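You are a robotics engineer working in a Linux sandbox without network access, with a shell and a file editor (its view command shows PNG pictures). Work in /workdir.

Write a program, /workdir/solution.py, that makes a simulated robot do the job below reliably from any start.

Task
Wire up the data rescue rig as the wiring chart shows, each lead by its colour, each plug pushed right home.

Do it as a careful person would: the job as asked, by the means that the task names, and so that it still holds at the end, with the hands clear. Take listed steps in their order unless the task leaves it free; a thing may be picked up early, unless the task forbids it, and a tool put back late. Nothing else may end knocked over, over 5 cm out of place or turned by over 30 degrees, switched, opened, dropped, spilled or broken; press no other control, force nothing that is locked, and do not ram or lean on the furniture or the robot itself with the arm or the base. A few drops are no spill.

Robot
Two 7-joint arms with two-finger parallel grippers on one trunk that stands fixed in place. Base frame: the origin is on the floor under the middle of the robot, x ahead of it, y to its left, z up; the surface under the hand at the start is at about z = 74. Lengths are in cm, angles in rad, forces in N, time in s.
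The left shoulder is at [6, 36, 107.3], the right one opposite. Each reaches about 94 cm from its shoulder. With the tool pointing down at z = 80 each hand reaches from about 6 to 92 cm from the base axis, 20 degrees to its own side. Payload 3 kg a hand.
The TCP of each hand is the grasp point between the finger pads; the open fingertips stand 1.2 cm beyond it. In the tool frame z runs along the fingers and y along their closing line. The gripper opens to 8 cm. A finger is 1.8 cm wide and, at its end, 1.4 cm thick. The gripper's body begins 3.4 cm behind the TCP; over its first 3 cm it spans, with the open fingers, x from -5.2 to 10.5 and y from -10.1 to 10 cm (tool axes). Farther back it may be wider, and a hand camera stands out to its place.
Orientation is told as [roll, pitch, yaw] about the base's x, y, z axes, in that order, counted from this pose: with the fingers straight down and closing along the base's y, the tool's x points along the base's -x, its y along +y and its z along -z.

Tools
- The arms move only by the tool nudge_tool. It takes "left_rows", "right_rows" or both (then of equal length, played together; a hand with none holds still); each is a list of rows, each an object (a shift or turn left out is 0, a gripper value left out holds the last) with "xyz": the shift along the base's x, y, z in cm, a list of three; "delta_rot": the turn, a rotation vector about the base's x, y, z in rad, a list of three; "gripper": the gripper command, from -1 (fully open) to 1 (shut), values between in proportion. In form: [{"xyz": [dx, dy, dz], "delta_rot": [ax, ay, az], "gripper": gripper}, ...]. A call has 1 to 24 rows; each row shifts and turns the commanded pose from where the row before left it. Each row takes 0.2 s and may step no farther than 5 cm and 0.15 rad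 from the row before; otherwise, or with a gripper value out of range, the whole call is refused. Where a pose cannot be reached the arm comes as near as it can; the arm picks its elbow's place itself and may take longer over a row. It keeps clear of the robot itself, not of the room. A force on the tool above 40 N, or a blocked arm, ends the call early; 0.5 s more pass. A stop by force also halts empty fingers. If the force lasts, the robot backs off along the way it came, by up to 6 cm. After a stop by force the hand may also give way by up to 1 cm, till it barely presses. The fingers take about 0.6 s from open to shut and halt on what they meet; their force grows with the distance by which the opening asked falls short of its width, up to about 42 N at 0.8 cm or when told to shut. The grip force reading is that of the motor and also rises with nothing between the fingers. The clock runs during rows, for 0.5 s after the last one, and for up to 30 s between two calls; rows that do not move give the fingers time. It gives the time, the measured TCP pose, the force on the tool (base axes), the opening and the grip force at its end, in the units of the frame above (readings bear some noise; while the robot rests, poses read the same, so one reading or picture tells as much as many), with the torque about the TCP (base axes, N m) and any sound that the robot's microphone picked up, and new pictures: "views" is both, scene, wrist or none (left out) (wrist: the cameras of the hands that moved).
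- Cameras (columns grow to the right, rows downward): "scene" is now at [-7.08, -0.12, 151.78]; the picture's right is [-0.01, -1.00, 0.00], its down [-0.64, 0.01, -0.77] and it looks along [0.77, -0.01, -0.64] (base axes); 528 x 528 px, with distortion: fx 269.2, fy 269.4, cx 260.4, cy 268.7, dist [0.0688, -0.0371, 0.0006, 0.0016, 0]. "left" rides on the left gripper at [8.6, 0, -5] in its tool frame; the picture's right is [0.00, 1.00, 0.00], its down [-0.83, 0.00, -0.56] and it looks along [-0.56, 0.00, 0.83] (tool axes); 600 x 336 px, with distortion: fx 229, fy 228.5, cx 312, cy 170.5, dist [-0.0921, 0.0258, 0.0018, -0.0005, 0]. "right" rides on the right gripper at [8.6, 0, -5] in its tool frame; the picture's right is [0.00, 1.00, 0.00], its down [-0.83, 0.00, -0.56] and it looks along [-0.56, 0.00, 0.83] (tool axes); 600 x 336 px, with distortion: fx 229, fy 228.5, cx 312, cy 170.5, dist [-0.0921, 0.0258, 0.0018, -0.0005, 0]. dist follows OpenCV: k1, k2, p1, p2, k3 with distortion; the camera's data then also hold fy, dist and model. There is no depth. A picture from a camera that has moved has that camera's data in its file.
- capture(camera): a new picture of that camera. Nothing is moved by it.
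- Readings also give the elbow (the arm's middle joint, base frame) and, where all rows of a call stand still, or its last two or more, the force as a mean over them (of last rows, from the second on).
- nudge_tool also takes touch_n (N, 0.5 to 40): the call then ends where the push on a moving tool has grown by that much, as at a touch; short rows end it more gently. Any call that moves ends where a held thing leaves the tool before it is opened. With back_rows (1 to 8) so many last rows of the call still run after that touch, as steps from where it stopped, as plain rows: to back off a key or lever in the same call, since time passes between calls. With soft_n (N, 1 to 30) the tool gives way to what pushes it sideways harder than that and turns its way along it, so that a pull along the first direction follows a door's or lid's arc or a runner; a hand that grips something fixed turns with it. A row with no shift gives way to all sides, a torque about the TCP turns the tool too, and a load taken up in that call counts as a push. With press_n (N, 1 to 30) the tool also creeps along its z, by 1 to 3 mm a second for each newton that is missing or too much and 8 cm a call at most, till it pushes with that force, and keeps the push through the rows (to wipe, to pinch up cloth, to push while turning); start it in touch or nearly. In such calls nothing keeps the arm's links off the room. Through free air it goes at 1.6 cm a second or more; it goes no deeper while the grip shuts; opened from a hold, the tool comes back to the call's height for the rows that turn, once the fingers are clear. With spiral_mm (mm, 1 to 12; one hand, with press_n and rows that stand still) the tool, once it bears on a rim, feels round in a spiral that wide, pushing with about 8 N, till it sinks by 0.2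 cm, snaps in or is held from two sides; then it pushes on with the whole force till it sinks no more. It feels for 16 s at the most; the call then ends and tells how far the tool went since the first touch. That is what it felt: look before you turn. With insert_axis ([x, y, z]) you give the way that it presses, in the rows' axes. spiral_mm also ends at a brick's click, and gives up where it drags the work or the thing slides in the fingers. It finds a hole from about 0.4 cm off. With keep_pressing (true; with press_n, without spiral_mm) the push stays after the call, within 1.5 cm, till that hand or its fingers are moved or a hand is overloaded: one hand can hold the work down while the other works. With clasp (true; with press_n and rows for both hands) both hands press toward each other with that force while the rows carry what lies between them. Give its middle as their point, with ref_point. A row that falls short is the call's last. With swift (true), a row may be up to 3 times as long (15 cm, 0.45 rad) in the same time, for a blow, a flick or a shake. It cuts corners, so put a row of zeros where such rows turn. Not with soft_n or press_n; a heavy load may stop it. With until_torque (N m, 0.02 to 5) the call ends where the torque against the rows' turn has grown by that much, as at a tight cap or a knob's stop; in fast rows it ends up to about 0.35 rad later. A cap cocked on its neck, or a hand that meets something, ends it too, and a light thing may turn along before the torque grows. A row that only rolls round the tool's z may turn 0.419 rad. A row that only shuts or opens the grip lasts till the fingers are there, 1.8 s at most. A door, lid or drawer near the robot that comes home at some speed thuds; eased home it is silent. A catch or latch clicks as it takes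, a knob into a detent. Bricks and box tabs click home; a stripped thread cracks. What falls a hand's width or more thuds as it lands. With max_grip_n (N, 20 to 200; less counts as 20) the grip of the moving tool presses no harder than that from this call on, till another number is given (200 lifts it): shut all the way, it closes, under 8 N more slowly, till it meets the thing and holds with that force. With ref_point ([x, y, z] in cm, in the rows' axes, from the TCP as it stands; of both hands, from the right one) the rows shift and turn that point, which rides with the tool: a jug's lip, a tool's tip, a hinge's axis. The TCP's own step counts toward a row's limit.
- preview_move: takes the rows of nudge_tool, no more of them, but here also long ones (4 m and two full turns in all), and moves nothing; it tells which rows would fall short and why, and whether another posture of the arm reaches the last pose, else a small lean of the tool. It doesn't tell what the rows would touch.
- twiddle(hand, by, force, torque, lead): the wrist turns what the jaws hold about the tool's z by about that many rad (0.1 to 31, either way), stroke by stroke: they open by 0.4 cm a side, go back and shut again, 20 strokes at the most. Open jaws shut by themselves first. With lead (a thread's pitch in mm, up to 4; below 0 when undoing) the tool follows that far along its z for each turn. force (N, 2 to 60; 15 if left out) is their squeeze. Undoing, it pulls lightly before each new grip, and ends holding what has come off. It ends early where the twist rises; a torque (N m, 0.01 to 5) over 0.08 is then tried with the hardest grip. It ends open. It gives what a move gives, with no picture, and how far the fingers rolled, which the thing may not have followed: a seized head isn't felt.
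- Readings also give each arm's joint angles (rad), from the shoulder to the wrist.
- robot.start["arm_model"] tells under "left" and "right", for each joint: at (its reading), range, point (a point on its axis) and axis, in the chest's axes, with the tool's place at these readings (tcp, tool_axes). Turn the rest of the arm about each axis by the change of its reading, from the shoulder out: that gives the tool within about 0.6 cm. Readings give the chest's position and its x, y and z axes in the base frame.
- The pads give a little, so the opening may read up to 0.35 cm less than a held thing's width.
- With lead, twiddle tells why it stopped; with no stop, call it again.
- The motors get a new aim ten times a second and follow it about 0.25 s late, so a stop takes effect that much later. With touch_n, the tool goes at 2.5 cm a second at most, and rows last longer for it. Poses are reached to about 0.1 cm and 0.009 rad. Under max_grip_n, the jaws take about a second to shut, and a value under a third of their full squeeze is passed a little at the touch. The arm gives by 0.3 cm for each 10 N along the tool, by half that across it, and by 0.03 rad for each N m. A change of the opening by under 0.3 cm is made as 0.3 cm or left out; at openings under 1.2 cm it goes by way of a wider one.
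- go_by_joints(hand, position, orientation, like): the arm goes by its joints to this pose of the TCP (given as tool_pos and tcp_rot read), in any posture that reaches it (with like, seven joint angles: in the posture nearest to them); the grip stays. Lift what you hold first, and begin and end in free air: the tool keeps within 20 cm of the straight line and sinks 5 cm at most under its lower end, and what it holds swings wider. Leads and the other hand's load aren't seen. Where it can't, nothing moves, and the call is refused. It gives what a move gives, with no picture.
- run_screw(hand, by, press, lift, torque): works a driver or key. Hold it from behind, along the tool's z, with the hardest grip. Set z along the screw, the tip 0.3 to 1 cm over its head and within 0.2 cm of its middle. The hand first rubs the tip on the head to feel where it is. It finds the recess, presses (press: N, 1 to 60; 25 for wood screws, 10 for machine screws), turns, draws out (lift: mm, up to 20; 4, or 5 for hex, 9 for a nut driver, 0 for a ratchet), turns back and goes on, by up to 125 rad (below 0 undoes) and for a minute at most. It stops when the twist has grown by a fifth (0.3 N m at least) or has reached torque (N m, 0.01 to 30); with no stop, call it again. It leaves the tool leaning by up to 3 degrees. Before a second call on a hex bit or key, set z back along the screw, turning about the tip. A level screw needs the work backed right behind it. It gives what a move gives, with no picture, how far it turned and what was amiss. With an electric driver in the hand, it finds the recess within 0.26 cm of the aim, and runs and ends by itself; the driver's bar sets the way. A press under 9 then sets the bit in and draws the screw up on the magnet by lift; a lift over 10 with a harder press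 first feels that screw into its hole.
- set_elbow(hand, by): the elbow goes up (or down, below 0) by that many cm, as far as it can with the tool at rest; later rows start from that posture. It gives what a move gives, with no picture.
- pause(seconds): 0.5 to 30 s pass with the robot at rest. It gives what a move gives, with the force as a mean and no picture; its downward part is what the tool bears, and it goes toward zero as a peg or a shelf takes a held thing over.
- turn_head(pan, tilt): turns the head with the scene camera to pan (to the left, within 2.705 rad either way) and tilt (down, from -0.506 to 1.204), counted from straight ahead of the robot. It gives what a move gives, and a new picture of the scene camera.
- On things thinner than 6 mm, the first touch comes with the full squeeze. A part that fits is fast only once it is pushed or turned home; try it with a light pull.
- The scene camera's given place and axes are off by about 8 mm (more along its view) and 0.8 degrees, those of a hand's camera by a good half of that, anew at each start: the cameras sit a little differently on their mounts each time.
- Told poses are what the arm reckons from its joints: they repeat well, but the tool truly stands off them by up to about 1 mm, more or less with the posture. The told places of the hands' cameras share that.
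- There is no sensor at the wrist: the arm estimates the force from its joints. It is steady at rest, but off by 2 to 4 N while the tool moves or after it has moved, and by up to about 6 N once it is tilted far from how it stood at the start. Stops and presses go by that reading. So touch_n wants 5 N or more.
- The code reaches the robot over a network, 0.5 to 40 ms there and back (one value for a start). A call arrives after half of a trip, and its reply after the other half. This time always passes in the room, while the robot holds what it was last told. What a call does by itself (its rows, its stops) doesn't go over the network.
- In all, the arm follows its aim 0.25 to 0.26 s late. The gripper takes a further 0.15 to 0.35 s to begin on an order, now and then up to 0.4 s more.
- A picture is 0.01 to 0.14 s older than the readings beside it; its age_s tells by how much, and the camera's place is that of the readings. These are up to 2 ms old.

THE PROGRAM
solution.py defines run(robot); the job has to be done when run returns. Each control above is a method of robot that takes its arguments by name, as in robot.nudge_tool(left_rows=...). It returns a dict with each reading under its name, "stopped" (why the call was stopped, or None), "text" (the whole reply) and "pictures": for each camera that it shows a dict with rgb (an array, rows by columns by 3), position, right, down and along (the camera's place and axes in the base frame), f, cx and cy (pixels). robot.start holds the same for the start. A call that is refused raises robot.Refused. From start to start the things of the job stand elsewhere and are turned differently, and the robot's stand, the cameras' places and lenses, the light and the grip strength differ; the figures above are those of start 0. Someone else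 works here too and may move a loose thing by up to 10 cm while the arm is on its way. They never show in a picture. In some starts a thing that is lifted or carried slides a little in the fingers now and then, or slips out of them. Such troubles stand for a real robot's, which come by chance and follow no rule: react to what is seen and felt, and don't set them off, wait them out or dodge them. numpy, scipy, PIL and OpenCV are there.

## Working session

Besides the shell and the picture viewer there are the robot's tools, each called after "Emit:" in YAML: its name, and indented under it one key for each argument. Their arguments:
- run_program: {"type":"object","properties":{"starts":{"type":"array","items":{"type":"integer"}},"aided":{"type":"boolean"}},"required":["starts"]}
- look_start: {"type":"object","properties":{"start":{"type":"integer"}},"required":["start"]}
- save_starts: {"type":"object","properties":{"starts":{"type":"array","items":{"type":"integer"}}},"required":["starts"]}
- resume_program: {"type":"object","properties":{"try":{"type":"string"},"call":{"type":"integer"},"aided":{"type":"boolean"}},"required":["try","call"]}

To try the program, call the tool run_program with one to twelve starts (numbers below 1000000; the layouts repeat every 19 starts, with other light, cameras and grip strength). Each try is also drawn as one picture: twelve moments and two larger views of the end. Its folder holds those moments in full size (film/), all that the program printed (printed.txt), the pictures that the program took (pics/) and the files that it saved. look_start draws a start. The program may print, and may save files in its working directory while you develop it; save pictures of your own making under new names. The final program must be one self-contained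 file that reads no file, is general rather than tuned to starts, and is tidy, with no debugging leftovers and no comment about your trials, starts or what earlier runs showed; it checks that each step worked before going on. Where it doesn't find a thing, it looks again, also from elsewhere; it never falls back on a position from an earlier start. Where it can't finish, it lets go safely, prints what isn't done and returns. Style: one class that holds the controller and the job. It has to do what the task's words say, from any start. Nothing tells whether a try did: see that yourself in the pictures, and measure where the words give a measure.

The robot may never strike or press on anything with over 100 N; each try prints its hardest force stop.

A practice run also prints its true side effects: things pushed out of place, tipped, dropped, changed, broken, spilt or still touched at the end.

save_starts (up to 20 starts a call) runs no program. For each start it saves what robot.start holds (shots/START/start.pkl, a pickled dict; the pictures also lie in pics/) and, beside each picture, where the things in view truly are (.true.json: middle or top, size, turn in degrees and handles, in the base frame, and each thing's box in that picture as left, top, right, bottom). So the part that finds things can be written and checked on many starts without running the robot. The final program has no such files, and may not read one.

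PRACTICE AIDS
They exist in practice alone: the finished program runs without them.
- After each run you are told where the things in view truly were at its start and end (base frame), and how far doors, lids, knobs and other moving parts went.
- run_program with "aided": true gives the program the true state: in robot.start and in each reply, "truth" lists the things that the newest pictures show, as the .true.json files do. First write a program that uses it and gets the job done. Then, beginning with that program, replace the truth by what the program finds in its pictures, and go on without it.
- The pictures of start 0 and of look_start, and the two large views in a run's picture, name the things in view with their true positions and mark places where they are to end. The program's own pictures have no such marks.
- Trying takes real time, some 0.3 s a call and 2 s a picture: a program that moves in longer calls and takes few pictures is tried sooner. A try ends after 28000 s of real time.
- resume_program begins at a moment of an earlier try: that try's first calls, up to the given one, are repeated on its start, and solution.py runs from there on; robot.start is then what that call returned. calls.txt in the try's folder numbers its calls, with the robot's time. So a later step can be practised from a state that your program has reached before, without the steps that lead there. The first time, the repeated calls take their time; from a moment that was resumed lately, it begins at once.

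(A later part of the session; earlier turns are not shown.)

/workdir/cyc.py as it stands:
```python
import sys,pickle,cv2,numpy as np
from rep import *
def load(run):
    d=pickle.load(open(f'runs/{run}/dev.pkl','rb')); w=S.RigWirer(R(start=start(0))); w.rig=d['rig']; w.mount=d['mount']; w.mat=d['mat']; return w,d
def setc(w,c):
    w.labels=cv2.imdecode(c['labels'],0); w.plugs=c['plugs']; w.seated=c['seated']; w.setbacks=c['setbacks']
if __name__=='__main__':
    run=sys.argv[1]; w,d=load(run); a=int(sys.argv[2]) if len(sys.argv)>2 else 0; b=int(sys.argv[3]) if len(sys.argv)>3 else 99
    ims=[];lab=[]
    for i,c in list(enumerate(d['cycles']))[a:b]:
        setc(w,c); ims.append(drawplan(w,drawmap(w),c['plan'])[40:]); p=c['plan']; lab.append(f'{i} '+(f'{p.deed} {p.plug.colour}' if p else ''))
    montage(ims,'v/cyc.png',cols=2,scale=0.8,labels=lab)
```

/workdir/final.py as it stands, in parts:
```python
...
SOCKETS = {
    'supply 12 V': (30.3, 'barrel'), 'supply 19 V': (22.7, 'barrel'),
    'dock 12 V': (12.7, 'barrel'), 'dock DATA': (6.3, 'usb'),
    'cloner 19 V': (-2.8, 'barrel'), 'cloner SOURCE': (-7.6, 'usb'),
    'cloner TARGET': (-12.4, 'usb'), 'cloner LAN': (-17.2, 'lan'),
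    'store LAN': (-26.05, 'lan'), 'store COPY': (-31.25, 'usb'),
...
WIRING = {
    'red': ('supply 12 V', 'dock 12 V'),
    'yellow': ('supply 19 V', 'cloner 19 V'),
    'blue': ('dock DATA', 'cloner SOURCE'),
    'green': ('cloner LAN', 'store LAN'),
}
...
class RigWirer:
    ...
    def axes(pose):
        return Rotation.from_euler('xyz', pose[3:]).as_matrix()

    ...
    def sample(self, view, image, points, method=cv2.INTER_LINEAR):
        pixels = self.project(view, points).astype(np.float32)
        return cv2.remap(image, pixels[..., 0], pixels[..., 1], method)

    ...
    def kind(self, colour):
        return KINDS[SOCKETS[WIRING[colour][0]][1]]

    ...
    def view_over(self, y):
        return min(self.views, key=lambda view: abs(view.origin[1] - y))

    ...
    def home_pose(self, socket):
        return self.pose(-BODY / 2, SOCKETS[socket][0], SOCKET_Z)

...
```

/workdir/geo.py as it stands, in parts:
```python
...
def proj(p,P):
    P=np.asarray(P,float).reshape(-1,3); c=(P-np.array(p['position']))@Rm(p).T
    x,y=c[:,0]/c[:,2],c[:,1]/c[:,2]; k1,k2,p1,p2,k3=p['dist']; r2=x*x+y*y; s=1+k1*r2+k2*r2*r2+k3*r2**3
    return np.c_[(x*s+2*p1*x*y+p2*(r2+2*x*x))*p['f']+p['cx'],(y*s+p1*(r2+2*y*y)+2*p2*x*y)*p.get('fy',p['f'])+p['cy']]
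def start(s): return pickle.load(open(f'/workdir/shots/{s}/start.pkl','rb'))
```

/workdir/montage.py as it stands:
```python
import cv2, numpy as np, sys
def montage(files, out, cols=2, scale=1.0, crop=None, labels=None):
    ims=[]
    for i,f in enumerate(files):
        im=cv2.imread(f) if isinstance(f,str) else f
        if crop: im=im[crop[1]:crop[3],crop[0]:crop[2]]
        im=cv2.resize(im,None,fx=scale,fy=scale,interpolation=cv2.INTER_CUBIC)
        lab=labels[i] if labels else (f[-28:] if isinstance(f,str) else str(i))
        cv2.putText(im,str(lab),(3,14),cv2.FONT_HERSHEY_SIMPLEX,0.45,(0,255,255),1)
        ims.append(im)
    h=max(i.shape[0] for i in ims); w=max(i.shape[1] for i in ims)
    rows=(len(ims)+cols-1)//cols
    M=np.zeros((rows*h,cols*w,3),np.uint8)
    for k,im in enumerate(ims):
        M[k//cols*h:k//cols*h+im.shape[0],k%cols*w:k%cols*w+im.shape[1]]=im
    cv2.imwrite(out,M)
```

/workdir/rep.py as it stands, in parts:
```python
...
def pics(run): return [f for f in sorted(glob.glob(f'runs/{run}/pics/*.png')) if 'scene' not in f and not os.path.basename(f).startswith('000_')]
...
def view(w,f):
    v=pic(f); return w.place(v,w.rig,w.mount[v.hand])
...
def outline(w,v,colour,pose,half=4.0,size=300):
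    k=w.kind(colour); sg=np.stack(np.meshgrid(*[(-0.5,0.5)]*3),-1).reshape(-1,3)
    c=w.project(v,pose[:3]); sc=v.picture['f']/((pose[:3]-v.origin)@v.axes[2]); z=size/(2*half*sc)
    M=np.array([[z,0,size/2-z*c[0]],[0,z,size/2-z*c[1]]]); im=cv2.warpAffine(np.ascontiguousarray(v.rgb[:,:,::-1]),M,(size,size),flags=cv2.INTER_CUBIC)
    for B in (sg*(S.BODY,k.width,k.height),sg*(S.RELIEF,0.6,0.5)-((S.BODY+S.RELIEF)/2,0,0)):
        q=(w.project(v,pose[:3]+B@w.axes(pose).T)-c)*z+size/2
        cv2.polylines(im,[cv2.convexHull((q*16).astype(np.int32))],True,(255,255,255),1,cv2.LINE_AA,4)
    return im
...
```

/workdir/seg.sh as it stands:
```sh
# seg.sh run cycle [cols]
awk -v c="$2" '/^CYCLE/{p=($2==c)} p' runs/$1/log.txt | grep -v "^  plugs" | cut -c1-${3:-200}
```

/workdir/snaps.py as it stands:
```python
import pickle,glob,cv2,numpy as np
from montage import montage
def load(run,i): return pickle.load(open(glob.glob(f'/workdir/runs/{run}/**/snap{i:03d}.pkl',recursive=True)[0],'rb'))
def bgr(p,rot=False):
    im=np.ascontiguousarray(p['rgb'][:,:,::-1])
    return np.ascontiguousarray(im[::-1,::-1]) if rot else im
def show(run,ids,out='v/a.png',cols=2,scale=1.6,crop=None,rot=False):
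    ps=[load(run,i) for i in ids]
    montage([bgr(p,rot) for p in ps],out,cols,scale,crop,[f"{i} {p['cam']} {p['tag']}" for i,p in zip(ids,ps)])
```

```bash
cd /workdir && for r in 010_start0 010_start9; do grep -A1 -E "fit pic" runs/$r/log.txt | grep -v '^--' | paste - - | awk '{$1=$1};1' | grep -v " 0.6 0. 0. \| 0.65 0. 0. \| 0.5 0. 0. " | cut -c1-200; done
cat > t8.py <<'E'
from cyc import *
ims=[];lab=[]
for run in ['010_start0']:
    w,d=load(run); F=pics(run)
    for n,colour,guess,pose,mis,spread in d['fits']:
        if guess[2]>2:
            v=view(w,F[n]); ims.append(outline(w,v,colour,guess,3.5,300)); lab.append(f'{n} guess')
montage(ims,'v/a.png',cols=5,labels=lab)
E
python t8.py
```

```text
fit pic 15 yellow guess [-6.13 22.65 3.22 -0.06 0.17 -0.1 ] -> [-5.27 22.65 2.91 -0.06 2.56 -0.1 ] 0.15 true [-5.99 22.6 3.2 0. 0. 0.07] [76.6, 77.8]
fit pic 25 yellow guess [-6.08 22.63 3.29 0.17 0.11 -0.08] -> [-5.42 22.63 3.04 0.17 2.93 -0.08] 0.14 true [-5.99 22.6 3.3 0. 0. 0.07] [76.7, 77.9]
fit pic 35 red guess [-6.1 30.15 3.29 0.28 0.06 -0.18] -> [-5.22 30.15 2.98 0.28 1.44 -0.18] 0.15 true [-5.9 30.1 3.3 0. 1. 0.07] [76.7, 78.0]
fit pic 45 red guess [-6.15 30.12 3.32 0.23 -0. -0.02] -> [-5.32 30.09 3.05 0.23 2.09 -0.02] 0.15 true [-6. 30.1 3.4 0. 0. 0.07] [76.8, 78.0]
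fit pic 55 red guess [-6.06 12.6 3.35 0.17 -0.11 -0.31] -> [-5.37 12.57 3.03 0.17 1.53 -0.31] 0.09 true [-5.97 12.6 3.4 0. 0. -0.93] [76.7, 78.0]
fit pic 61 yellow guess [-6.13 -2.89 3.34 -0. 0.06 -0.44] -> [-5.64 -2.91 3.12 -0. 0.49 -0.44] 0.11 true [-6.05 -2.9 3.3 0. 3. -0.93] [76.6, 78.0]
fit pic 76 green guess [ -6.61 -26.07 3.17 -0. 0. 0.19] -> [ -6.2 -25.96 2.93 -0. 0.59 0.19] 0.06 true [ -6.32 -26. 3.1 0. 4. 0.07] [76.3, 78.0]
fit pic 94 green guess [ -6.66 -17.2 3.14 0. -0.23 0.07] -> [ -6.16 -17.14 3. 0. 1.55 0.07] 0.06 true [ -6.23 -17.2 3.2 0. 3. 0.07] [76.4, 78.0]
fit pic 108 blue guess [-6.25 6.32 3.19 -0.06 0.11 0.24] -> [-5.83 6.29 3.11 -0.06 2.36 0.24] 0.05 true [-6.16 6.3 3.2 0. 1. 1.07] [76.7, 77.8]
fit pic 118 blue guess [-6.3 -7.52 3.24 -0.23 -0. -0.24] -> [-5.92 -7.42 3.21 -0.23 -0.31 -0.24] 0.05 true [-6.25 -7.5 3.4 0. 5. -0.93] [76.7, 78.1]
fit pic 15 yellow guess [-6.32 22.6 3.16 0. -0.17 0.11] -> [-6.01 22.68 2.96 0. 3.65 0.11] 0.09 true [-6.23 22.57 3.2 0. 0. 0.83] [76.6, 77.8]
fit pic 25 red guess [-6.36 30.22 3.17 0.06 -0.11 0.52] -> [-5.92 30.31 2.86 0.06 1.82 0.52] 0.08 true [-6.21 30.17 3.2 0. 1. 0.83] [76.5, 77.8]
fit pic 31 red guess [-6.27 12.52 3.17 -0.11 0.23 -0.01] -> [-5.87 12.59 2.91 -0.11 3.29 -0.01] 0.08 true [-6.16 12.47 3.2 0. 0. -0.17] [76.5, 77.8]
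fit pic 41 green guess [ -6.66 -25.9 3.19 0.34 -0.17 -0.02] -> [ -6.19 -25.77 3.01 0.34 3.8 -0.02] 0.07 true [ -6.38 -25.93 3.2 0. 1. -0.17] [76.5, 77.9]
fit pic 59 green guess [ -6.76 -17.07 3.18 0.51 -0.06 0.4 ] -> [ -6.36 -16.93 2.96 0.51 0.75 0.4 ] 0.06 true [ -6.45 -17.03 3.2 0. 5. 0.83] [76.3, 78.0]
```

View /workdir/v/a.png

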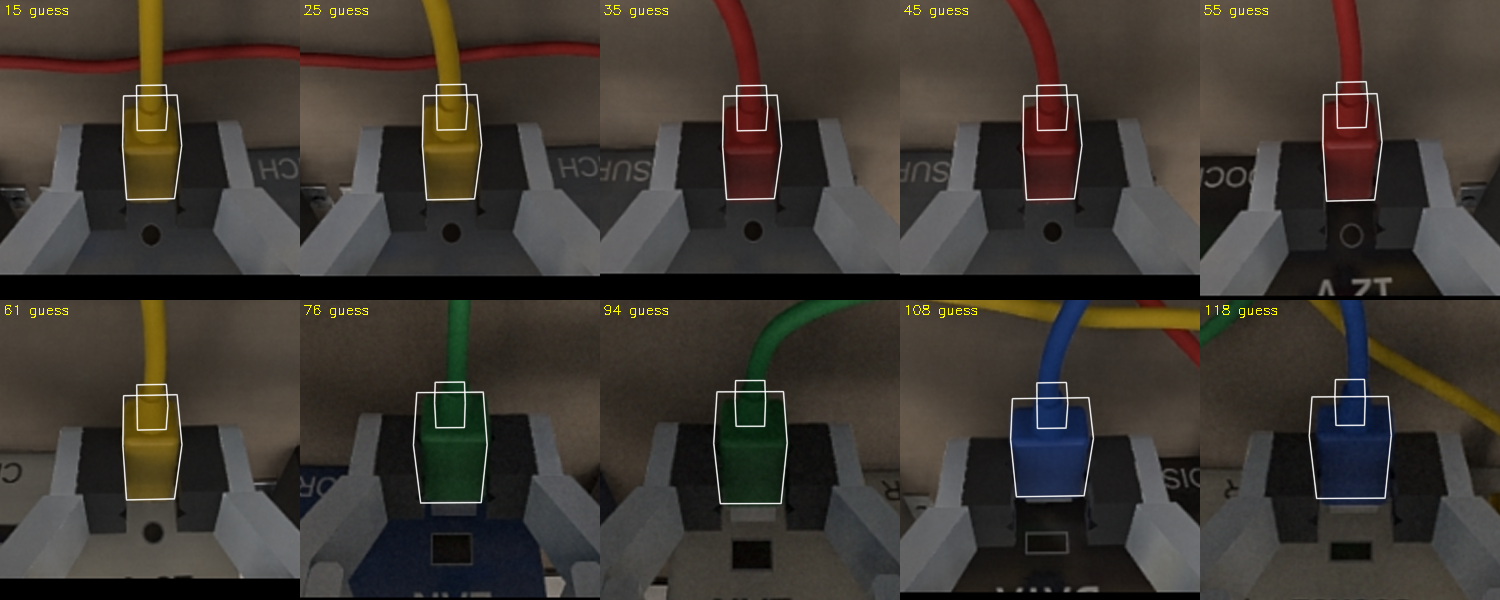

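```bash
cd /workdir && cat geo.py rect.py | head -70; python - <<'E'
import json,glob
t=json.load(open(glob.glob('/workdir/shots/0/pics/*scene*.true.json')[0]))
print(type(t), (t if isinstance(t,list) else list(t.values())[0])[:0])
for x in (t if isinstance(t,list) else t['things']): 
    if 'red' in x['name'] or 'dock' in x['name']: print(x)
E
```

```text
import numpy as np, cv2, pickle, json
def K(p): return np.array([[p['f'],0,p['cx']],[0,p.get('fy',p['f']),p['cy']],[0,0,1.]])
def Rm(p): return np.array([p['right'],p['down'],p['along']],float)
def ray(p,uv):
    uv=np.asarray(uv,float).reshape(-1,1,2)
    n=cv2.undistortPointsIter(uv,K(p),np.array(p['dist'],float),None,None,(3,50,1e-9)).reshape(-1,2)
    return np.c_[n,np.ones(len(n))]@Rm(p)
def onz(p,uv,z):
    r=ray(p,uv); o=np.array(p['position']); return o+r*((z-o[2])/r[:,2])[:,None]
def onx(p,uv,x):
    r=ray(p,uv); o=np.array(p['position']); return o+r*((x-o[0])/r[:,0])[:,None]
def proj(p,P):
    P=np.asarray(P,float).reshape(-1,3); c=(P-np.array(p['position']))@Rm(p).T
    x,y=c[:,0]/c[:,2],c[:,1]/c[:,2]; k1,k2,p1,p2,k3=p['dist']; r2=x*x+y*y; s=1+k1*r2+k2*r2*r2+k3*r2**3
    return np.c_[(x*s+2*p1*x*y+p2*(r2+2*x*x))*p['f']+p['cx'],(y*s+p1*(r2+2*y*y)+2*p2*x*y)*p.get('fy',p['f'])+p['cy']]
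def start(s): return pickle.load(open(f'/workdir/shots/{s}/start.pkl','rb'))
from geo import *
from snaps import *
def rectify(p,origin,ex,ey,nx,ny,res):
    gx,gy=np.meshgrid(np.arange(nx)*res,np.arange(ny)*res)
    P=np.array(origin)+gx[...,None]*np.array(ex)+gy[...,None]*np.array(ey)
    uv=proj(p,P.reshape(-1,3)).reshape(ny,nx,2).astype(np.float32)
    return cv2.remap(bgr(p),uv[...,0],uv[...,1],cv2.INTER_CUBIC)
def grid(im,res,step=1.0,x0=0,y0=0,sx=1,sy=1):
    im=im.copy()
    for k in range(int(im.shape[1]*res/step)+1):
        u=int(round(k*step/res)); im[:,min(u,im.shape[1]-1)]=im[:,min(u,im.shape[1]-1)]*0.6+np.array([0,100,100]); cv2.putText(im,'%g'%(x0+sx*k*step),(u+1,10),0,0.35,(0,255,255))
    for k in range(int(im.shape[0]*res/step)+1):
        u=int(round(k*step/res)); im[min(u,im.shape[0]-1)]=im[min(u,im.shape[0]-1)]*0.6+np.array([0,100,100]); cv2.putText(im,'%g'%(y0+sy*k*step),(1,u+10),0,0.35,(0,255,255))
    return imTraceback (most recent call last):
  File "<stdin>", line 3, in <module>
TypeError: 'float' object is not subscriptable
```

```bash
cd /workdir && python - <<'E'
import json,glob,numpy as np,cv2
from geo import *
t=json.load(open(glob.glob('/workdir/shots/0/pics/*scene*.true.json')[0]))
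print(t.keys())
k=[k for k in t if isinstance(t[k],list)][0]
for x in t[k]: 
    if 'red' in x['name'] or 'dock' in x['name']: print(x)
print([x['name'] for x in t[k]])
E
```

```text
dict_keys(['time_s', 'things'])
{'name': 'red lead', 'centre': [58.3, 14.7, 74.3], 'corners': [[57.6, 34.5, 74.6], [59.0, -5.2, 74.6], [59.0, -5.2, 74.6], [57.6, 34.5, 74.6]], 'top_z': 74.6, 'box': [164, 310, 271, 316]}
{'name': 'red plug', 'centre': [57.6, 36.7, 74.6], 'size': [1.2, 1.2, 4.6], 'yaw': 2.0, 'tilt': 90, 'foot_top_z': [74.0, 75.2], 'box': [151, 313, 164, 317]}
{'name': 'red plug', 'centre': [59.1, -7.3, 74.6], 'size': [1.2, 1.2, 4.6], 'yaw': -178.0, 'tilt': 90, 'foot_top_z': [74.0, 75.2], 'box': [271, 308, 284, 312]}
['red lead', 'red plug', 'red plug', 'yellow lead', 'yellow plug', 'yellow plug', 'blue lead', 'blue plug', 'blue plug', 'green lead', 'green plug', 'green plug', 'cleaning pen', 'screen cleaner', 'swab tube', 'soft brush']
```

```bash
cd /workdir && cat > lay.py <<'E'
import json,glob,numpy as np,cv2
from geo import *
from montage import montage
import final as S
OFF={1:(68.6,0),11:(68.6,0),13:(68.6,-10),2:(63.6,10),12:(63.6,10),16:(63.6,10),4:(63.6,5),18:(63.6,5),5:(63.6,-5),7:(63.6,-5),9:(63.6,-10)}
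ims=[]
for s in range(19):
    F,Y=OFF.get(s,(63.6,0)); p=start(s)['pictures']['scene']; res=0.2
    x,y=np.meshgrid(np.arange(4,-28,-res),np.arange(48,-52,-res),indexing='ij')
    uv=proj(p,np.stack([x+F,y+Y,74.2+0*x],-1)).reshape(*x.shape,2).astype(np.float32)
    im=cv2.remap(np.ascontiguousarray(p['rgb'][:,:,::-1]),uv[...,0],uv[...,1],cv2.INTER_CUBIC)
    im=np.clip(im*(110/im[40:120].mean()),0,255).astype(np.uint8)
    t=json.load(open(glob.glob(f'/workdir/shots/{s}/pics/*scene*.true.json')[0]))['things']
    C=dict(red=(0,0,255),yellow=(0,255,255),blue=(255,100,0),green=(0,255,0))
    for q in t:
        if q['name'].endswith('plug'):
            c=q['centre']; cv2.circle(im,(int((48-c[1]+Y)/res),int((4-c[0]+F)/res)),9,C[q['name'].split()[0]],1,cv2.LINE_AA)
    for col,ss in S.WIRING.items():
        for k in ss: cv2.circle(im,(int((48-S.SOCKETS[k][0])/res),int(4/res)-8),3,C[col],-1)
    ims.append(im)
montage(ims,'v/a.png',cols=3,labels=range(19))
E
python lay.py
```

```text
(no output)
```

View /workdir/v/a.png

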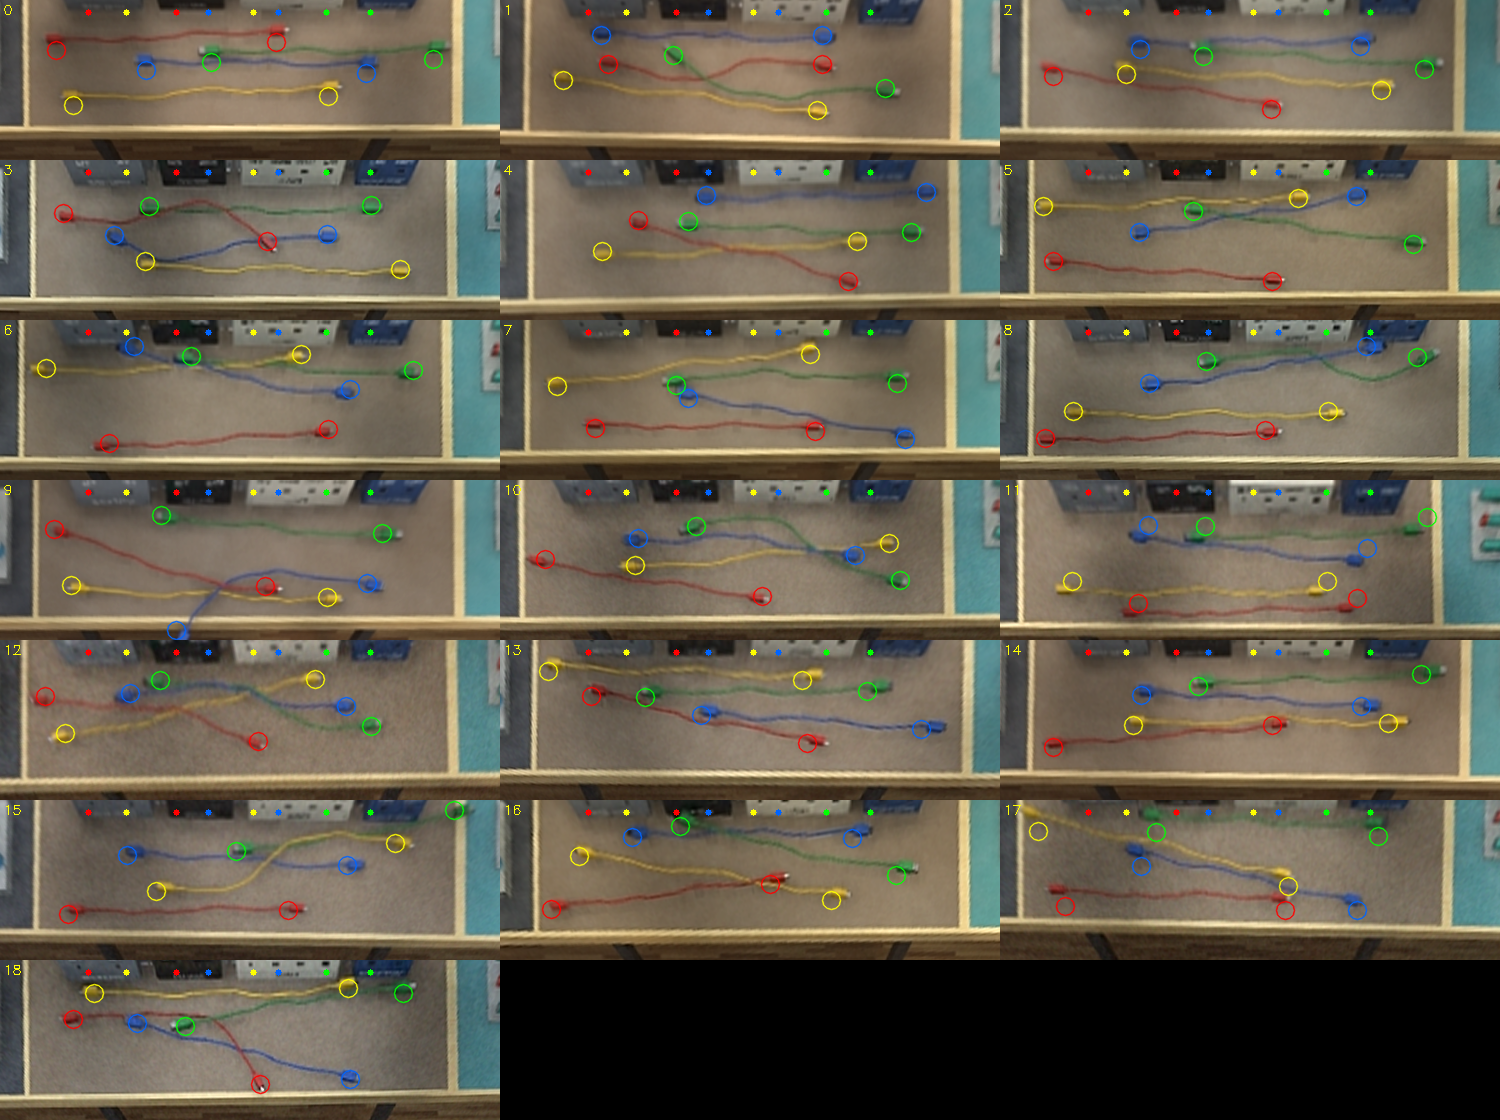

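```bash
cd /workdir && for c in 10 11 13; do bash seg.sh 010_start0 $c 190 | grep -v "true\|^CYC"; done; bash seg.sh 010_start0 17 190| grep -v ^CYC;  bash seg.sh 010_start9 7 190| grep -v ^CYC; grep CYCLE runs/010_start0/log.txt | tail -8 | sed 's/cpu.*seats//; s/False/F/g; s/True/T/g; s/supply/s/g; s/cloner/c/g'
```

```text
  PLAN grasp green [ -7.63 -38.41   0.65   0.     0.   -87.83] cost 0.2 {'socket': 'store LAN', 'hands': ['right'], 'gap': 0.15}
     364.4 left [-20.84  49.91  28.16   0.29   0.11  -0.44] lag [-0.16  0.09 -0.16] F [-3.  1. -1.] 8.0 [-0.1 -0.4 -0.3  2.6 -0.1  0.9 -0.3]  
     368.1 right [ -7.96 -42.13   9.02   0.52  10.2  -87.65] lag [ 0.46  0.22 -0.02] F [ 1. -1. -1.] 2.52 [ 0.6  0.4 -0.7  2.3  0.8  0.7  0.8]  
   fit pic 66 green guess [ -7.63 -38.41   0.65   0.     0.   -87.83] -> [ -7.66 -38.54   0.65   0.     0.   -88.76] 0.1
     369.3 right [ -8.05 -38.42   9.03   0.92  -5.61 -88.91] lag [ 0.38  0.23 -0.03] F [ 2. -2.  1.] 2.52 [ 0.9  0.5 -0.9  2.4  0.6  0.5  1.1]  
     370.2 right [ -8.09 -38.41   3.98   0.57  -5.73 -88.85] lag [ 0.42  0.22 -0.04] F [-2.  1.  1.] 2.52 [ 0.8  0.6 -0.7  2.3  0.7  0.4  1. ]  
     372.2 right [ -8.03 -38.4    1.53   0.57  -5.73 -88.85] lag [0. 0. 0.] F [-2.  0.  0.] 2.52 [ 0.7  0.7 -0.6  2.3  0.8  0.4  1. ]  
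  TROUBLE the right hand fell short
     373.9 right [ -8.1  -38.38  15.98   0.69  -5.61 -88.85] lag [ 0.07 -0.02  0.02] F [ 1. -1. -1.] 2.52 [ 1.2  0.3 -1.2  2.4  0.4  0.6  1.3]  
   straighten right
     375.1 right [ -8.08 -38.39  25.95   0.63  -5.73 -88.73] lag [ 0.05 -0.01  0.05] F [0. 1. 1.] 2.52 [ 1.8  0.3 -1.8  2.4  0.2  0.9  1.3]  
  PLAN rake blue [-10.53 -25.12   0.5    0.     0.   -90.47] cost 5.0 {'hand': 'right', 'pose': array([ -9.2 , -21.33,   1.37,   0.  , -10.  ,   0.  ]), 'end': array([-12.52, -21.33,   1.37,
     389.2 left [-20.93  49.84  28.21   0.11   0.    -0.56] lag [-0.07  0.16 -0.21] F [-3.  1.  0.] 8.0 [-0.1 -0.4 -0.3  2.6 -0.2  0.9 -0.2]  
     391.1 right [ -9.73 -21.31   9.92   0.11  -9.57   0.07] lag [ 0.13 -0.01  0.08] F [-1. -0.  1.] 0.0 [ 0.   0.3  0.2  2.5 -0.4  0.2  0.6]  
     392.1 right [ -9.68 -21.41   3.97   0.11  -9.91   0.36] lag [0.08 0.09 0.1 ] F [ 0. -2. -0.] 0.0 [ 0.1  0.4  0.1  2.4 -0.6  0.1  0.8]  
     394.4 right [ -9.31 -21.39   1.47   0.11  -9.91   0.36] lag [0. 0. 0.] F [-0. -2.  2.] 0.0 [ 0.2  0.5  0.   2.4 -0.6  0.1  0.8]  stopped in row 8 (right hand): the force on the tool cha
  TROUBLE stopped in row 8 (right hand): the force on the tool changed by as much as was asked; the commanded pose now lies on the row's line, as far along as the tool got
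     396.1 right [ -9.33 -21.44  15.9    0.11  -9.91   0.25] lag [0.02 0.05 0.1 ] F [-1.  0. -1.] 0.0 [-0.1  0.1  0.4  2.5 -0.2  0.4  0.5]  
  PLAN rake green [-9.24  6.14  0.65  0.    0.   91.34] cost 6.2 {'hand': 'left', 'pose': array([ -7.87,   2.35,   1.37,   0.  , -10.  ,   0.  ]), 'end': array([-12.52,   2.35,   1.37,   0. 
     447.7 right [-21.03 -50.06  28.01   0.11  -0.23   0.13] lag [ 0.03  0.06 -0.01] F [ 2. -0. -1.] 8.0 [-0.5 -0.4  0.2  2.6  0.1  0.9 -0.4]  
     449.6 left [-8.17  2.15 10.27  0.4  -9.68 -0.56] lag [-0.1   0.2  -0.27] F [-3.  0. -0.] 0.0 [ 0.6  0.5 -0.   2.1 -0.2  0.4  0.8]  
     450.5 left [-8.13  2.17  4.22  0.4  -9.68 -0.56] lag [-0.14  0.18 -0.15] F [-2. -0.  1.] 0.0 [ 0.6  0.6 -0.   2.1 -0.2  0.3  0.8]  
     452.6 left [-7.7   2.11  1.51  0.4  -9.68 -0.56] lag [0. 0. 0.] F [-3.  0. -0.] 0.0 [ 0.6  0.7 -0.1  2.1 -0.2  0.3  0.8]  
  TROUBLE the left hand fell short
     454.4 left [-7.71  2.11 16.01  0.4  -9.68 -0.61] lag [ 0.01  0.   -0.01] F [-2.  0. -3.] 0.0 [ 0.6  0.3 -0.   2.1 -0.2  0.5  0.8]  
  PLAN carry blue [-10.2   18.34   0.5    0.     0.    74.38] cost 5.4 {'hand': 'right', 'pose': array([-11.91,  12.83,   1.31,   0.  ,  -4.  ,  67.87]), 'opening': 1.5, 'path': array([-13.4
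     541.9 left [-21.    49.95  28.    -0.29  -0.23  -0.16] lag [0.   0.05 0.  ] F [-0. -1. -1.] 7.96 [-0.  -0.4 -0.4  2.6 -0.2  0.9 -0.2]  
     544.9 right [-12.01  12.81   9.87  -0.23  -3.9   67.85] lag [0.1  0.02 0.13] F [ 2. -1. -2.] 1.48 [ 0.2  0.8  0.6  1.8 -0.6  0.7 -0. ]  
     546.0 right [-11.98  12.81   3.72  -0.17  -4.01  67.85] lag [0.07 0.02 0.09] F [-1. -2.  0.] 1.48 [ 0.3  0.9  0.6  1.7 -0.7  0.7  0. ]  
     548.9 right [-12.    12.83   1.26  -0.11  -3.9   67.85] lag [0.09 0.   0.05] F [-0. -3.  2.] 1.46 [ 0.3  0.9  0.5  1.7 -0.7  0.6  0. ]  
     grip right 0.2 42.0  
     grip right 1.52 0.8  
  TROUBLE the blue cord is not in the fingers
     552.9 right [-11.99  12.76  15.8   -0.11  -3.9   67.85] lag [0.08 0.07 0.2 ] F [-1. -1. -0.] 1.5 [ 0.2  0.7  0.7  1.8 -0.5  0.8 -0. ]  
  PLAN rake green [-4.14 10.11  0.65  0.    0.   64.45] cost 5.3 {'hand': 'left', 'pose': array([ -3.48,   6.68,   1.43,   0.  , -16.  ,   0.  ]), 'end': array([-12.52,   6.68,   1.37,   0. 
     260.1 right [-21.08 -49.89  27.99   0.4    0.4    0.11] lag [ 0.08 -0.11  0.01] F [-1. -2.  1.] 8.0 [-0.2 -0.3 -0.4  2.5 -0.1  0.9 -0.5]  
     262.2 left [ -3.74   6.6    9.97   0.   -15.99   0.05] lag [-0.14  0.09  0.03] F [-2.  1. -0.] 0.0 [ 0.6  0.6 -0.   1.9 -0.4  0.4  1. ]  
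     263.2 left [ -3.75   6.58   4.13  -0.11 -15.99   0.05] lag [-0.13  0.11  0.  ] F [ 1.  0. -3.] 0.0 [ 0.7  0.7 -0.   1.9 -0.4  0.3  1. ]  
     266.0 left [ -3.4    6.59   1.43  -0.11 -16.1    0.05] lag [-0.08  0.1   0.  ] F [ 1. -2. -1.] 0.0 [ 0.7  0.8 -0.1  1.8 -0.4  0.3  1. ]  
     268.7 left [ -7.96   6.56   1.4    0.11 -13.18  -0.06] lag [0. 0. 0.] F [-2.  3.  3.] 0.0 [ 0.7  0.7 -0.   2.  -0.4  0.3  1.1]  stopped in row 6 (left hand): the force on the tool chang
  TROUBLE stopped in row 6 (left hand): the force on the tool changed by as much as was asked; the commanded pose now lies on the row's line, as far along as the tool got
     270.5 left [ -7.75   6.65  15.87  -0.29 -13.12   0.11] lag [-0.21 -0.09  0.13] F [-3.  1. -2.] 0.0 [ 0.6  0.4  0.   2.  -0.3  0.5  0.9]  
CYCLE 16 t 491.8 pic 89  {'s 19 V': (0.07, 0.17, F), 's 12 V': (0.09, 0.11, F), 'dock 12 V': (-0.12, 0.09, F), 'c 19 V': (0.05, 0.18, F), 'store LAN': (0.03, 0.13, F)}
CYCLE 17 t 537.5 pic 95  {'s 19 V': (0.05, 0.17, F), 's 12 V': (0.09, 0.11, F), 'dock 12 V': (-0.15, 0.1, F), 'c 19 V': (0.1, 0.18, T), 'store LAN': (0.02, 0.13, F), 'c LAN': (0.03, 0.16, F)}
CYCLE 18 t 557.6 pic 99  {'s 19 V': (0.04, 0.17, F), 's 12 V': (0.09, 0.12, F), 'dock 12 V': (-0.11, 0.11, F), 'c 19 V': (0.09, 0.18, F), 'store LAN': (0.04, 0.13, F), 'c LAN': (0.01, 0.16, F)}
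CYCLE 19 t 578.2 pic 103  {'s 19 V': (0.02, 0.16, F), 's 12 V': (0.05, 0.11, F), 'dock 12 V': (-0.12, 0.1, F), 'c 19 V': (0.1, 0.18, T), 'store LAN': (0.02, 0.14, F), 'c LAN': (0.02, 0.15, F)}
CYCLE 20 t 618.3 pic 109  {'s 19 V': (0.04, 0.16, F), 's 12 V': (0.07, 0.13, F), 'dock 12 V': (-0.17, 0.1, F), 'c 19 V': (0.02, 0.17, F), 'store LAN': (-0.02, 0.13, F), 'c LAN': (-0.03, 0.14, F), 'dock DATA': (-0.47, 0.12, F)}
CYCLE 21 t 636.7 pic 113  {'s 19 V': (0.08, 0.16, F), 's 12 V': (0.12, 0.11, F), 'dock 12 V': (-0.14, 0.1, F), 'c 19 V': (0.06, 0.18, F), 'store LAN': (0.05, 0.13, F), 'c LAN': (-0.02, 0.14, F), 'dock DATA': (-0.45, 0.12, F)}
CYCLE 22 t 683.8 pic 119  {'s 19 V': (0.04, 0.16, F), 's 12 V': (0.09, 0.11, F), 'dock 12 V': (-0.12, 0.1, F), 'c 19 V': (0.05, 0.18, F), 'store LAN': (0.06, 0.13, F), 'c LAN': (-0.03, 0.15, F), 'dock DATA': (-0.44, 0.12, F), 'c SOURCE': (0.42, 0.08, T)}
CYCLE 23 t 708.1 pic 123  {'s 19 V': (0.04, 0.17, F), 's 12 V': (0.08, 0.11, F), 'dock 12 V': (-0.13, 0.09, F), 'c 19 V': (0.06, 0.18, F), 'store LAN': (0.01, 0.12, F), 'c LAN': (-0.02, 0.16, F), 'dock DATA': (-0.44, 0.12, F), 'c SOURCE': (0.0, 0.08, F)}
```

```bash
cd /workdir && bash seg.sh 010_start0 16 150 | grep -v "^CYC" | tail -19;  bash seg.sh 010_start0 8 150 | grep -v "^CYC" | tail -13; bash seg.sh 010_start0 22 150 | grep -v "^CYC"; grep -c snap runs/010_start*/log.txt
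```

```text
     517.2 right [ -7.01 -17.2    4.16   0.    -6.02   0.07] lag [-0.04  0.    0.06] F [ 0.  1. -2.] 1.4 [ 0.   0.5  0.3  2.3 -0.6  0.3  0.8]  
   fit pic 94 green guess [ -6.66 -17.2    3.14   0.    -0.23   0.07] -> [ -6.16 -17.14   3.     0.     1.55   0.07] 0.06
      true [ -6.23 -17.2    3.2    0.     3.     0.07] [76.4, 78.0]
   socket cloner LAN [0.   0.04 0.02]
     518.8 right [ -4.27 -17.25   4.29  -0.11  -7.68   0.07] lag [-0.01  0.03  0.07] F [-0.  0. -0.] 1.4 [ 0.   0.6  0.3  2.2 -0.6  0.3  0.8]  
     520.5 right [ -3.11 -17.18   4.24  -0.11  -7.62   0.07] lag [ 0.03 -0.02  0.19] F [ 1. -0.  2.] 1.4 [ 0.   0.6  0.3  2.2 -0.6  0.3  0.8]  
     521.4 right [ -3.05 -17.16   4.18  -0.11  -7.28   0.07] lag [ 0.22 -0.04  0.25] F [-5.  1. -1.] 1.4 [ 0.   0.6  0.3  2.2 -0.6  0.3  0.8]  
     522.5 right [ -2.79 -17.22   4.04  -0.11  -7.22   0.07] lag [0.21 0.02 0.39] F [-4.  1. -3.] 1.4 [ 0.   0.6  0.3  2.1 -0.5  0.3  0.7]  
     523.4 right [ -2.55 -17.25   4.05  -0.11  -7.22   0.19] lag [0.22 0.05 0.38] F [-7.  1. -0.] 1.4 [ 0.   0.6  0.3  2.1 -0.5  0.4  0.7]  
     524.3 right [ -2.49 -17.21   4.06  -0.17  -6.99   0.13] lag [0.41 0.01 0.37] F [-10.   0.  -2.] 1.4 [ 0.   0.6  0.3  2.1 -0.5  0.4  0.7]  
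     525.5 right [ -2.39 -17.21   4.06  -0.11  -6.99   0.13] lag [0.56 0.01 0.37] F [-14.  -1.   1.] 1.4 [ 0.   0.6  0.3  2.1 -0.5  0.4  0.7]  
     526.4 right [ -2.3  -17.21   4.09  -0.17  -6.82   0.19] lag [0.72 0.01 0.34] F [-18.  -3.   2.] 1.4 [ 0.   0.6  0.3  2.1 -0.5  0.4  0.7]  
     527.5 right [ -1.87 -17.21   4.1   -0.17  -6.88   0.07] lag [0.54 0.02 0.33] F [-14.  -2.  -2.] 1.4 [ 0.   0.6  0.3  2.1 -0.5  0.4  0.7] snap 
     528.4 right [ -1.85 -17.21   4.11  -0.29  -6.7    0.19] lag [0.77 0.02 0.32] F [-21.  -3.   1.] 1.4 [ 0.   0.6  0.3  2.1 -0.5  0.4  0.7]  
     529.5 right [ -1.84 -17.2    4.12  -0.4   -6.47   0.19] lag [1.01 0.01 0.31] F [-27.  -4.   3.] 1.4 [ 0.   0.6  0.3  2.1 -0.5  0.4  0.7]  
     530.6 right [ -1.87 -17.21   4.1   -0.11  -7.1    0.07] lag [0.08 0.02 0.33] F [-2. -0. -6.] 1.4 [ 0.   0.6  0.3  2.1 -0.5  0.4  0.7]  
   push True
     grip right 2.5 0.1  
     533.7 right [ -1.8  -17.24  15.81  -0.11  -7.51   0.07] lag [0.01 0.05 0.19] F [-2. -2. -1.] 2.5 [-0.1  0.3  0.4  2.2 -0.3  0.6  0.6]  
     300.4 left [-3.76 12.64  4.91  0.57 -7.79 -0.44] lag [-0.18  0.08 -0.14] F [-2. -0. -2.] 1.06 [ 0.4  0.6 -0.   2.1 -0.2  0.3  0.6]  
     302.1 left [-2.64 12.71  4.77  0.57 -7.73 -0.44] lag [-0.1   0.09 -0.14] F [-7.  0. -1.] 1.06 [ 0.4  0.6 -0.   2.1 -0.2  0.3  0.5]  
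     303.2 left [-2.53 12.72  4.59  0.69 -7.39 -0.38] lag [0.04 0.08 0.04] F [-8.  0. -3.] 1.06 [ 0.4  0.6 -0.   2.1 -0.2  0.3  0.5]  
     304.1 left [-2.38 12.76  4.48  0.69 -7.22 -0.44] lag [0.14 0.04 0.15] F [-9.  1. -4.] 1.06 [ 0.4  0.6 -0.   2.1 -0.2  0.4  0.5]  
     305.2 left [-2.19 12.74  4.48  0.8  -7.1  -0.5 ] lag [0.2  0.06 0.15] F [-12.   1.  -4.] 1.06 [ 0.4  0.6 -0.   2.1 -0.2  0.4  0.5]  
     306.1 left [-2.14 12.75  4.53  0.8  -6.99 -0.5 ] lag [0.4  0.05 0.1 ] F [-16.   1.  -2.] 1.06 [ 0.4  0.6 -0.   2.1 -0.2  0.4  0.5]  
     307.2 left [-1.79 12.77  4.49  0.8  -7.1  -0.5 ] lag [0.3  0.04 0.14] F [-13.   0.  -3.] 1.06 [ 0.4  0.6 -0.   2.1 -0.2  0.4  0.5] snap 
     308.2 left [-1.68 12.75  4.49  0.8  -6.99 -0.5 ] lag [0.44 0.06 0.14] F [-18.   1.  -2.] 1.06 [ 0.4  0.6 -0.   2.1 -0.2  0.4  0.5]  
     309.3 left [-1.67 12.75  4.5   0.92 -6.82 -0.44] lag [0.68 0.06 0.13] F [-24.   2.  -1.] 1.06 [ 0.4  0.6 -0.   2.1 -0.2  0.4  0.5]  
     310.4 left [-1.68 12.75  4.48  0.69 -7.28 -0.44] lag [0.06 0.06 0.15] F [-6. -1. -6.] 1.06 [ 0.4  0.6 -0.   2.1 -0.2  0.4  0.5]  
   push True
     grip left 2.16 0.1  
     313.4 left [-1.48 12.71 16.11  0.69 -7.79 -0.44] lag [-0.14  0.1  -0.11] F [-3.  1. -1.] 2.16 [ 0.4  0.4  0.   2.1 -0.1  0.6  0.5]  
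   again cloner SOURCE
     688.1 left [-20.78  49.9   27.93   0.29   0.     0.07] lag [-0.22  0.1   0.07] F [-3. -0. -0.] 7.98 [ 0.  -0.4 -0.4  2.6 -0.2  0.9 -0.2]  
     690.2 right [-2.22 -7.48 10.05  0.11 -6.07 -0.04] lag [ 0.05 -0.12 -0.05] F [ 1. -2. -0.] 2.68 [ 0.5  0.5  0.   2.  -0.1  0.5  0.6]  
     691.1 right [-2.27 -7.52  6.59  0.11 -6.07 -0.04] lag [ 0.1  -0.08 -0.  ] F [ 2. -2. -1.] 2.68 [ 0.5  0.6  0.   2.  -0.1  0.5  0.6]  
     693.3 right [-2.27 -7.51  4.19  0.11 -6.19 -0.04] lag [ 0.1  -0.09 -0.1 ] F [-0. -1. -1.] 2.68 [ 0.5  0.6  0.   2.  -0.1  0.4  0.6]  
     grip right 1.6 42.2  
     695.5 right [-2.25 -7.6   4.07  0.   -5.9   0.02] lag [ 0.33 -0.    0.02] F [-5. -3. -0.] 1.6 [ 0.5  0.7  0.   2.  -0.1  0.4  0.6]  
     696.4 right [-2.24 -7.58  4.08 -0.11 -5.73 -0.16] lag [ 0.57 -0.02  0.01] F [-13.  -6.   2.] 1.6 [ 0.5  0.7  0.   2.  -0.1  0.4  0.6]  
     697.5 right [-2.2  -7.59  4.08 -0.11 -5.61 -0.1 ] lag [ 0.78 -0.01  0.01] F [-18.  -7.   4.] 1.6 [ 0.5  0.7  0.   2.  -0.1  0.4  0.6]  
     698.4 right [-1.83 -7.58  4.04 -0.11 -5.73 -0.04] lag [ 0.66 -0.02  0.05] F [-16.  -6.   2.] 1.6 [ 0.5  0.7  0.   2.  -0.1  0.4  0.6] snap 
     699.4 right [-1.81 -7.57  4.05 -0.17 -5.27  0.07] lag [ 0.89 -0.03  0.04] F [-23.  -7.   2.] 1.6 [ 0.5  0.7  0.   2.  -0.1  0.4  0.6]  
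     700.5 right [-1.83 -7.58  4.03  0.   -5.9  -0.04] lag [ 0.07 -0.02  0.06] F [-0. -4. -2.] 1.6 [ 0.5  0.7  0.   2.  -0.1  0.4  0.6]  
   push True
     grip right 2.7 0.0  
     702.9 right [-1.87 -7.56 15.96 -0.11 -6.19 -0.04] lag [ 0.11 -0.04  0.04] F [ 2. -3. -1.] 2.7 [ 0.5  0.4  0.   2.  -0.1  0.6  0.6]  
runs/010_start0/log.txt:8
runs/010_start9/log.txt:5
```

```bash
cd /workdir && cat > t8.py <<'E'
from cyc import *
ims=[];lab=[]
run='010_start0'
w,d=load(run); F=pics(run)
for ci in (22,):
    c=d['cycles'][ci]; setc(w,c); w.views=[view(w,f) for f in F[c['pic']:c['pic']+4]]
    for k,s in c['seated'].items():
        h=w.home_pose(k); v=w.view_over(h[1]); ims.append(outline(w,v,s.colour,h,3.2,300)); lab.append(f'{k} {s.out:.2f}')
montage(ims,'v/a.png',cols=4,labels=lab)
E
python t8.py
```

```text
(no output)
```

View /workdir/v/a.png

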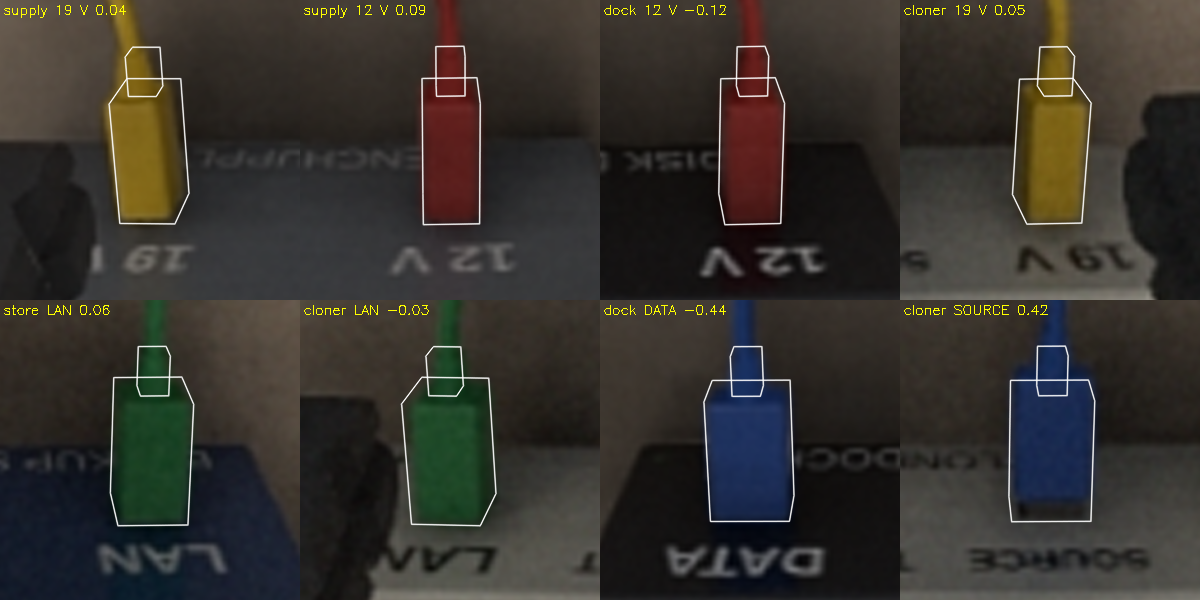

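```bash
cd /workdir && cat > t8.py <<'E'
from cyc import *
ims=[];lab=[]
for run,ns in (('010_start0',(14,34,75,107)),('010_start9',(14,24,40,58))):
    w,d=load(run); F=pics(run)
    for n,colour,guess,pose,mis,spread in d['fits']:
        if n in ns:
            v=view(w,F[n]); k=w.kind(colour); res=0.02
            a,b=np.meshgrid(np.arange(-3.4,3.4,res),np.arange(-1.6,1.6,res))
            P=pose[:3]+np.stack([a,b,0*a+k.height/2],-1)@w.axes(pose).T
            im=np.ascontiguousarray(w.sample(v,v.rgb,P,cv2.INTER_CUBIC)[:,:,::-1]); im=np.clip(im*1.6,0,255).astype(np.uint8)
            for x in (-2.3,-1.4,1.4,2.3): cv2.line(im,(int((x+3.4)/res),0),(int((x+3.4)/res),25),(255,255,255))
            for y in (-k.width/2,k.width/2): cv2.line(im,(0,int((y+1.6)/res)),(25,int((y+1.6)/res)),(255,255,255))
            ims.append(im); lab.append(f'{n} cam {((v.origin-pose[:3])@w.axes(pose)).round(1)}')
montage(ims,'v/a.png',cols=4,labels=lab)
E
python t8.py
```

```text
(no output)
```

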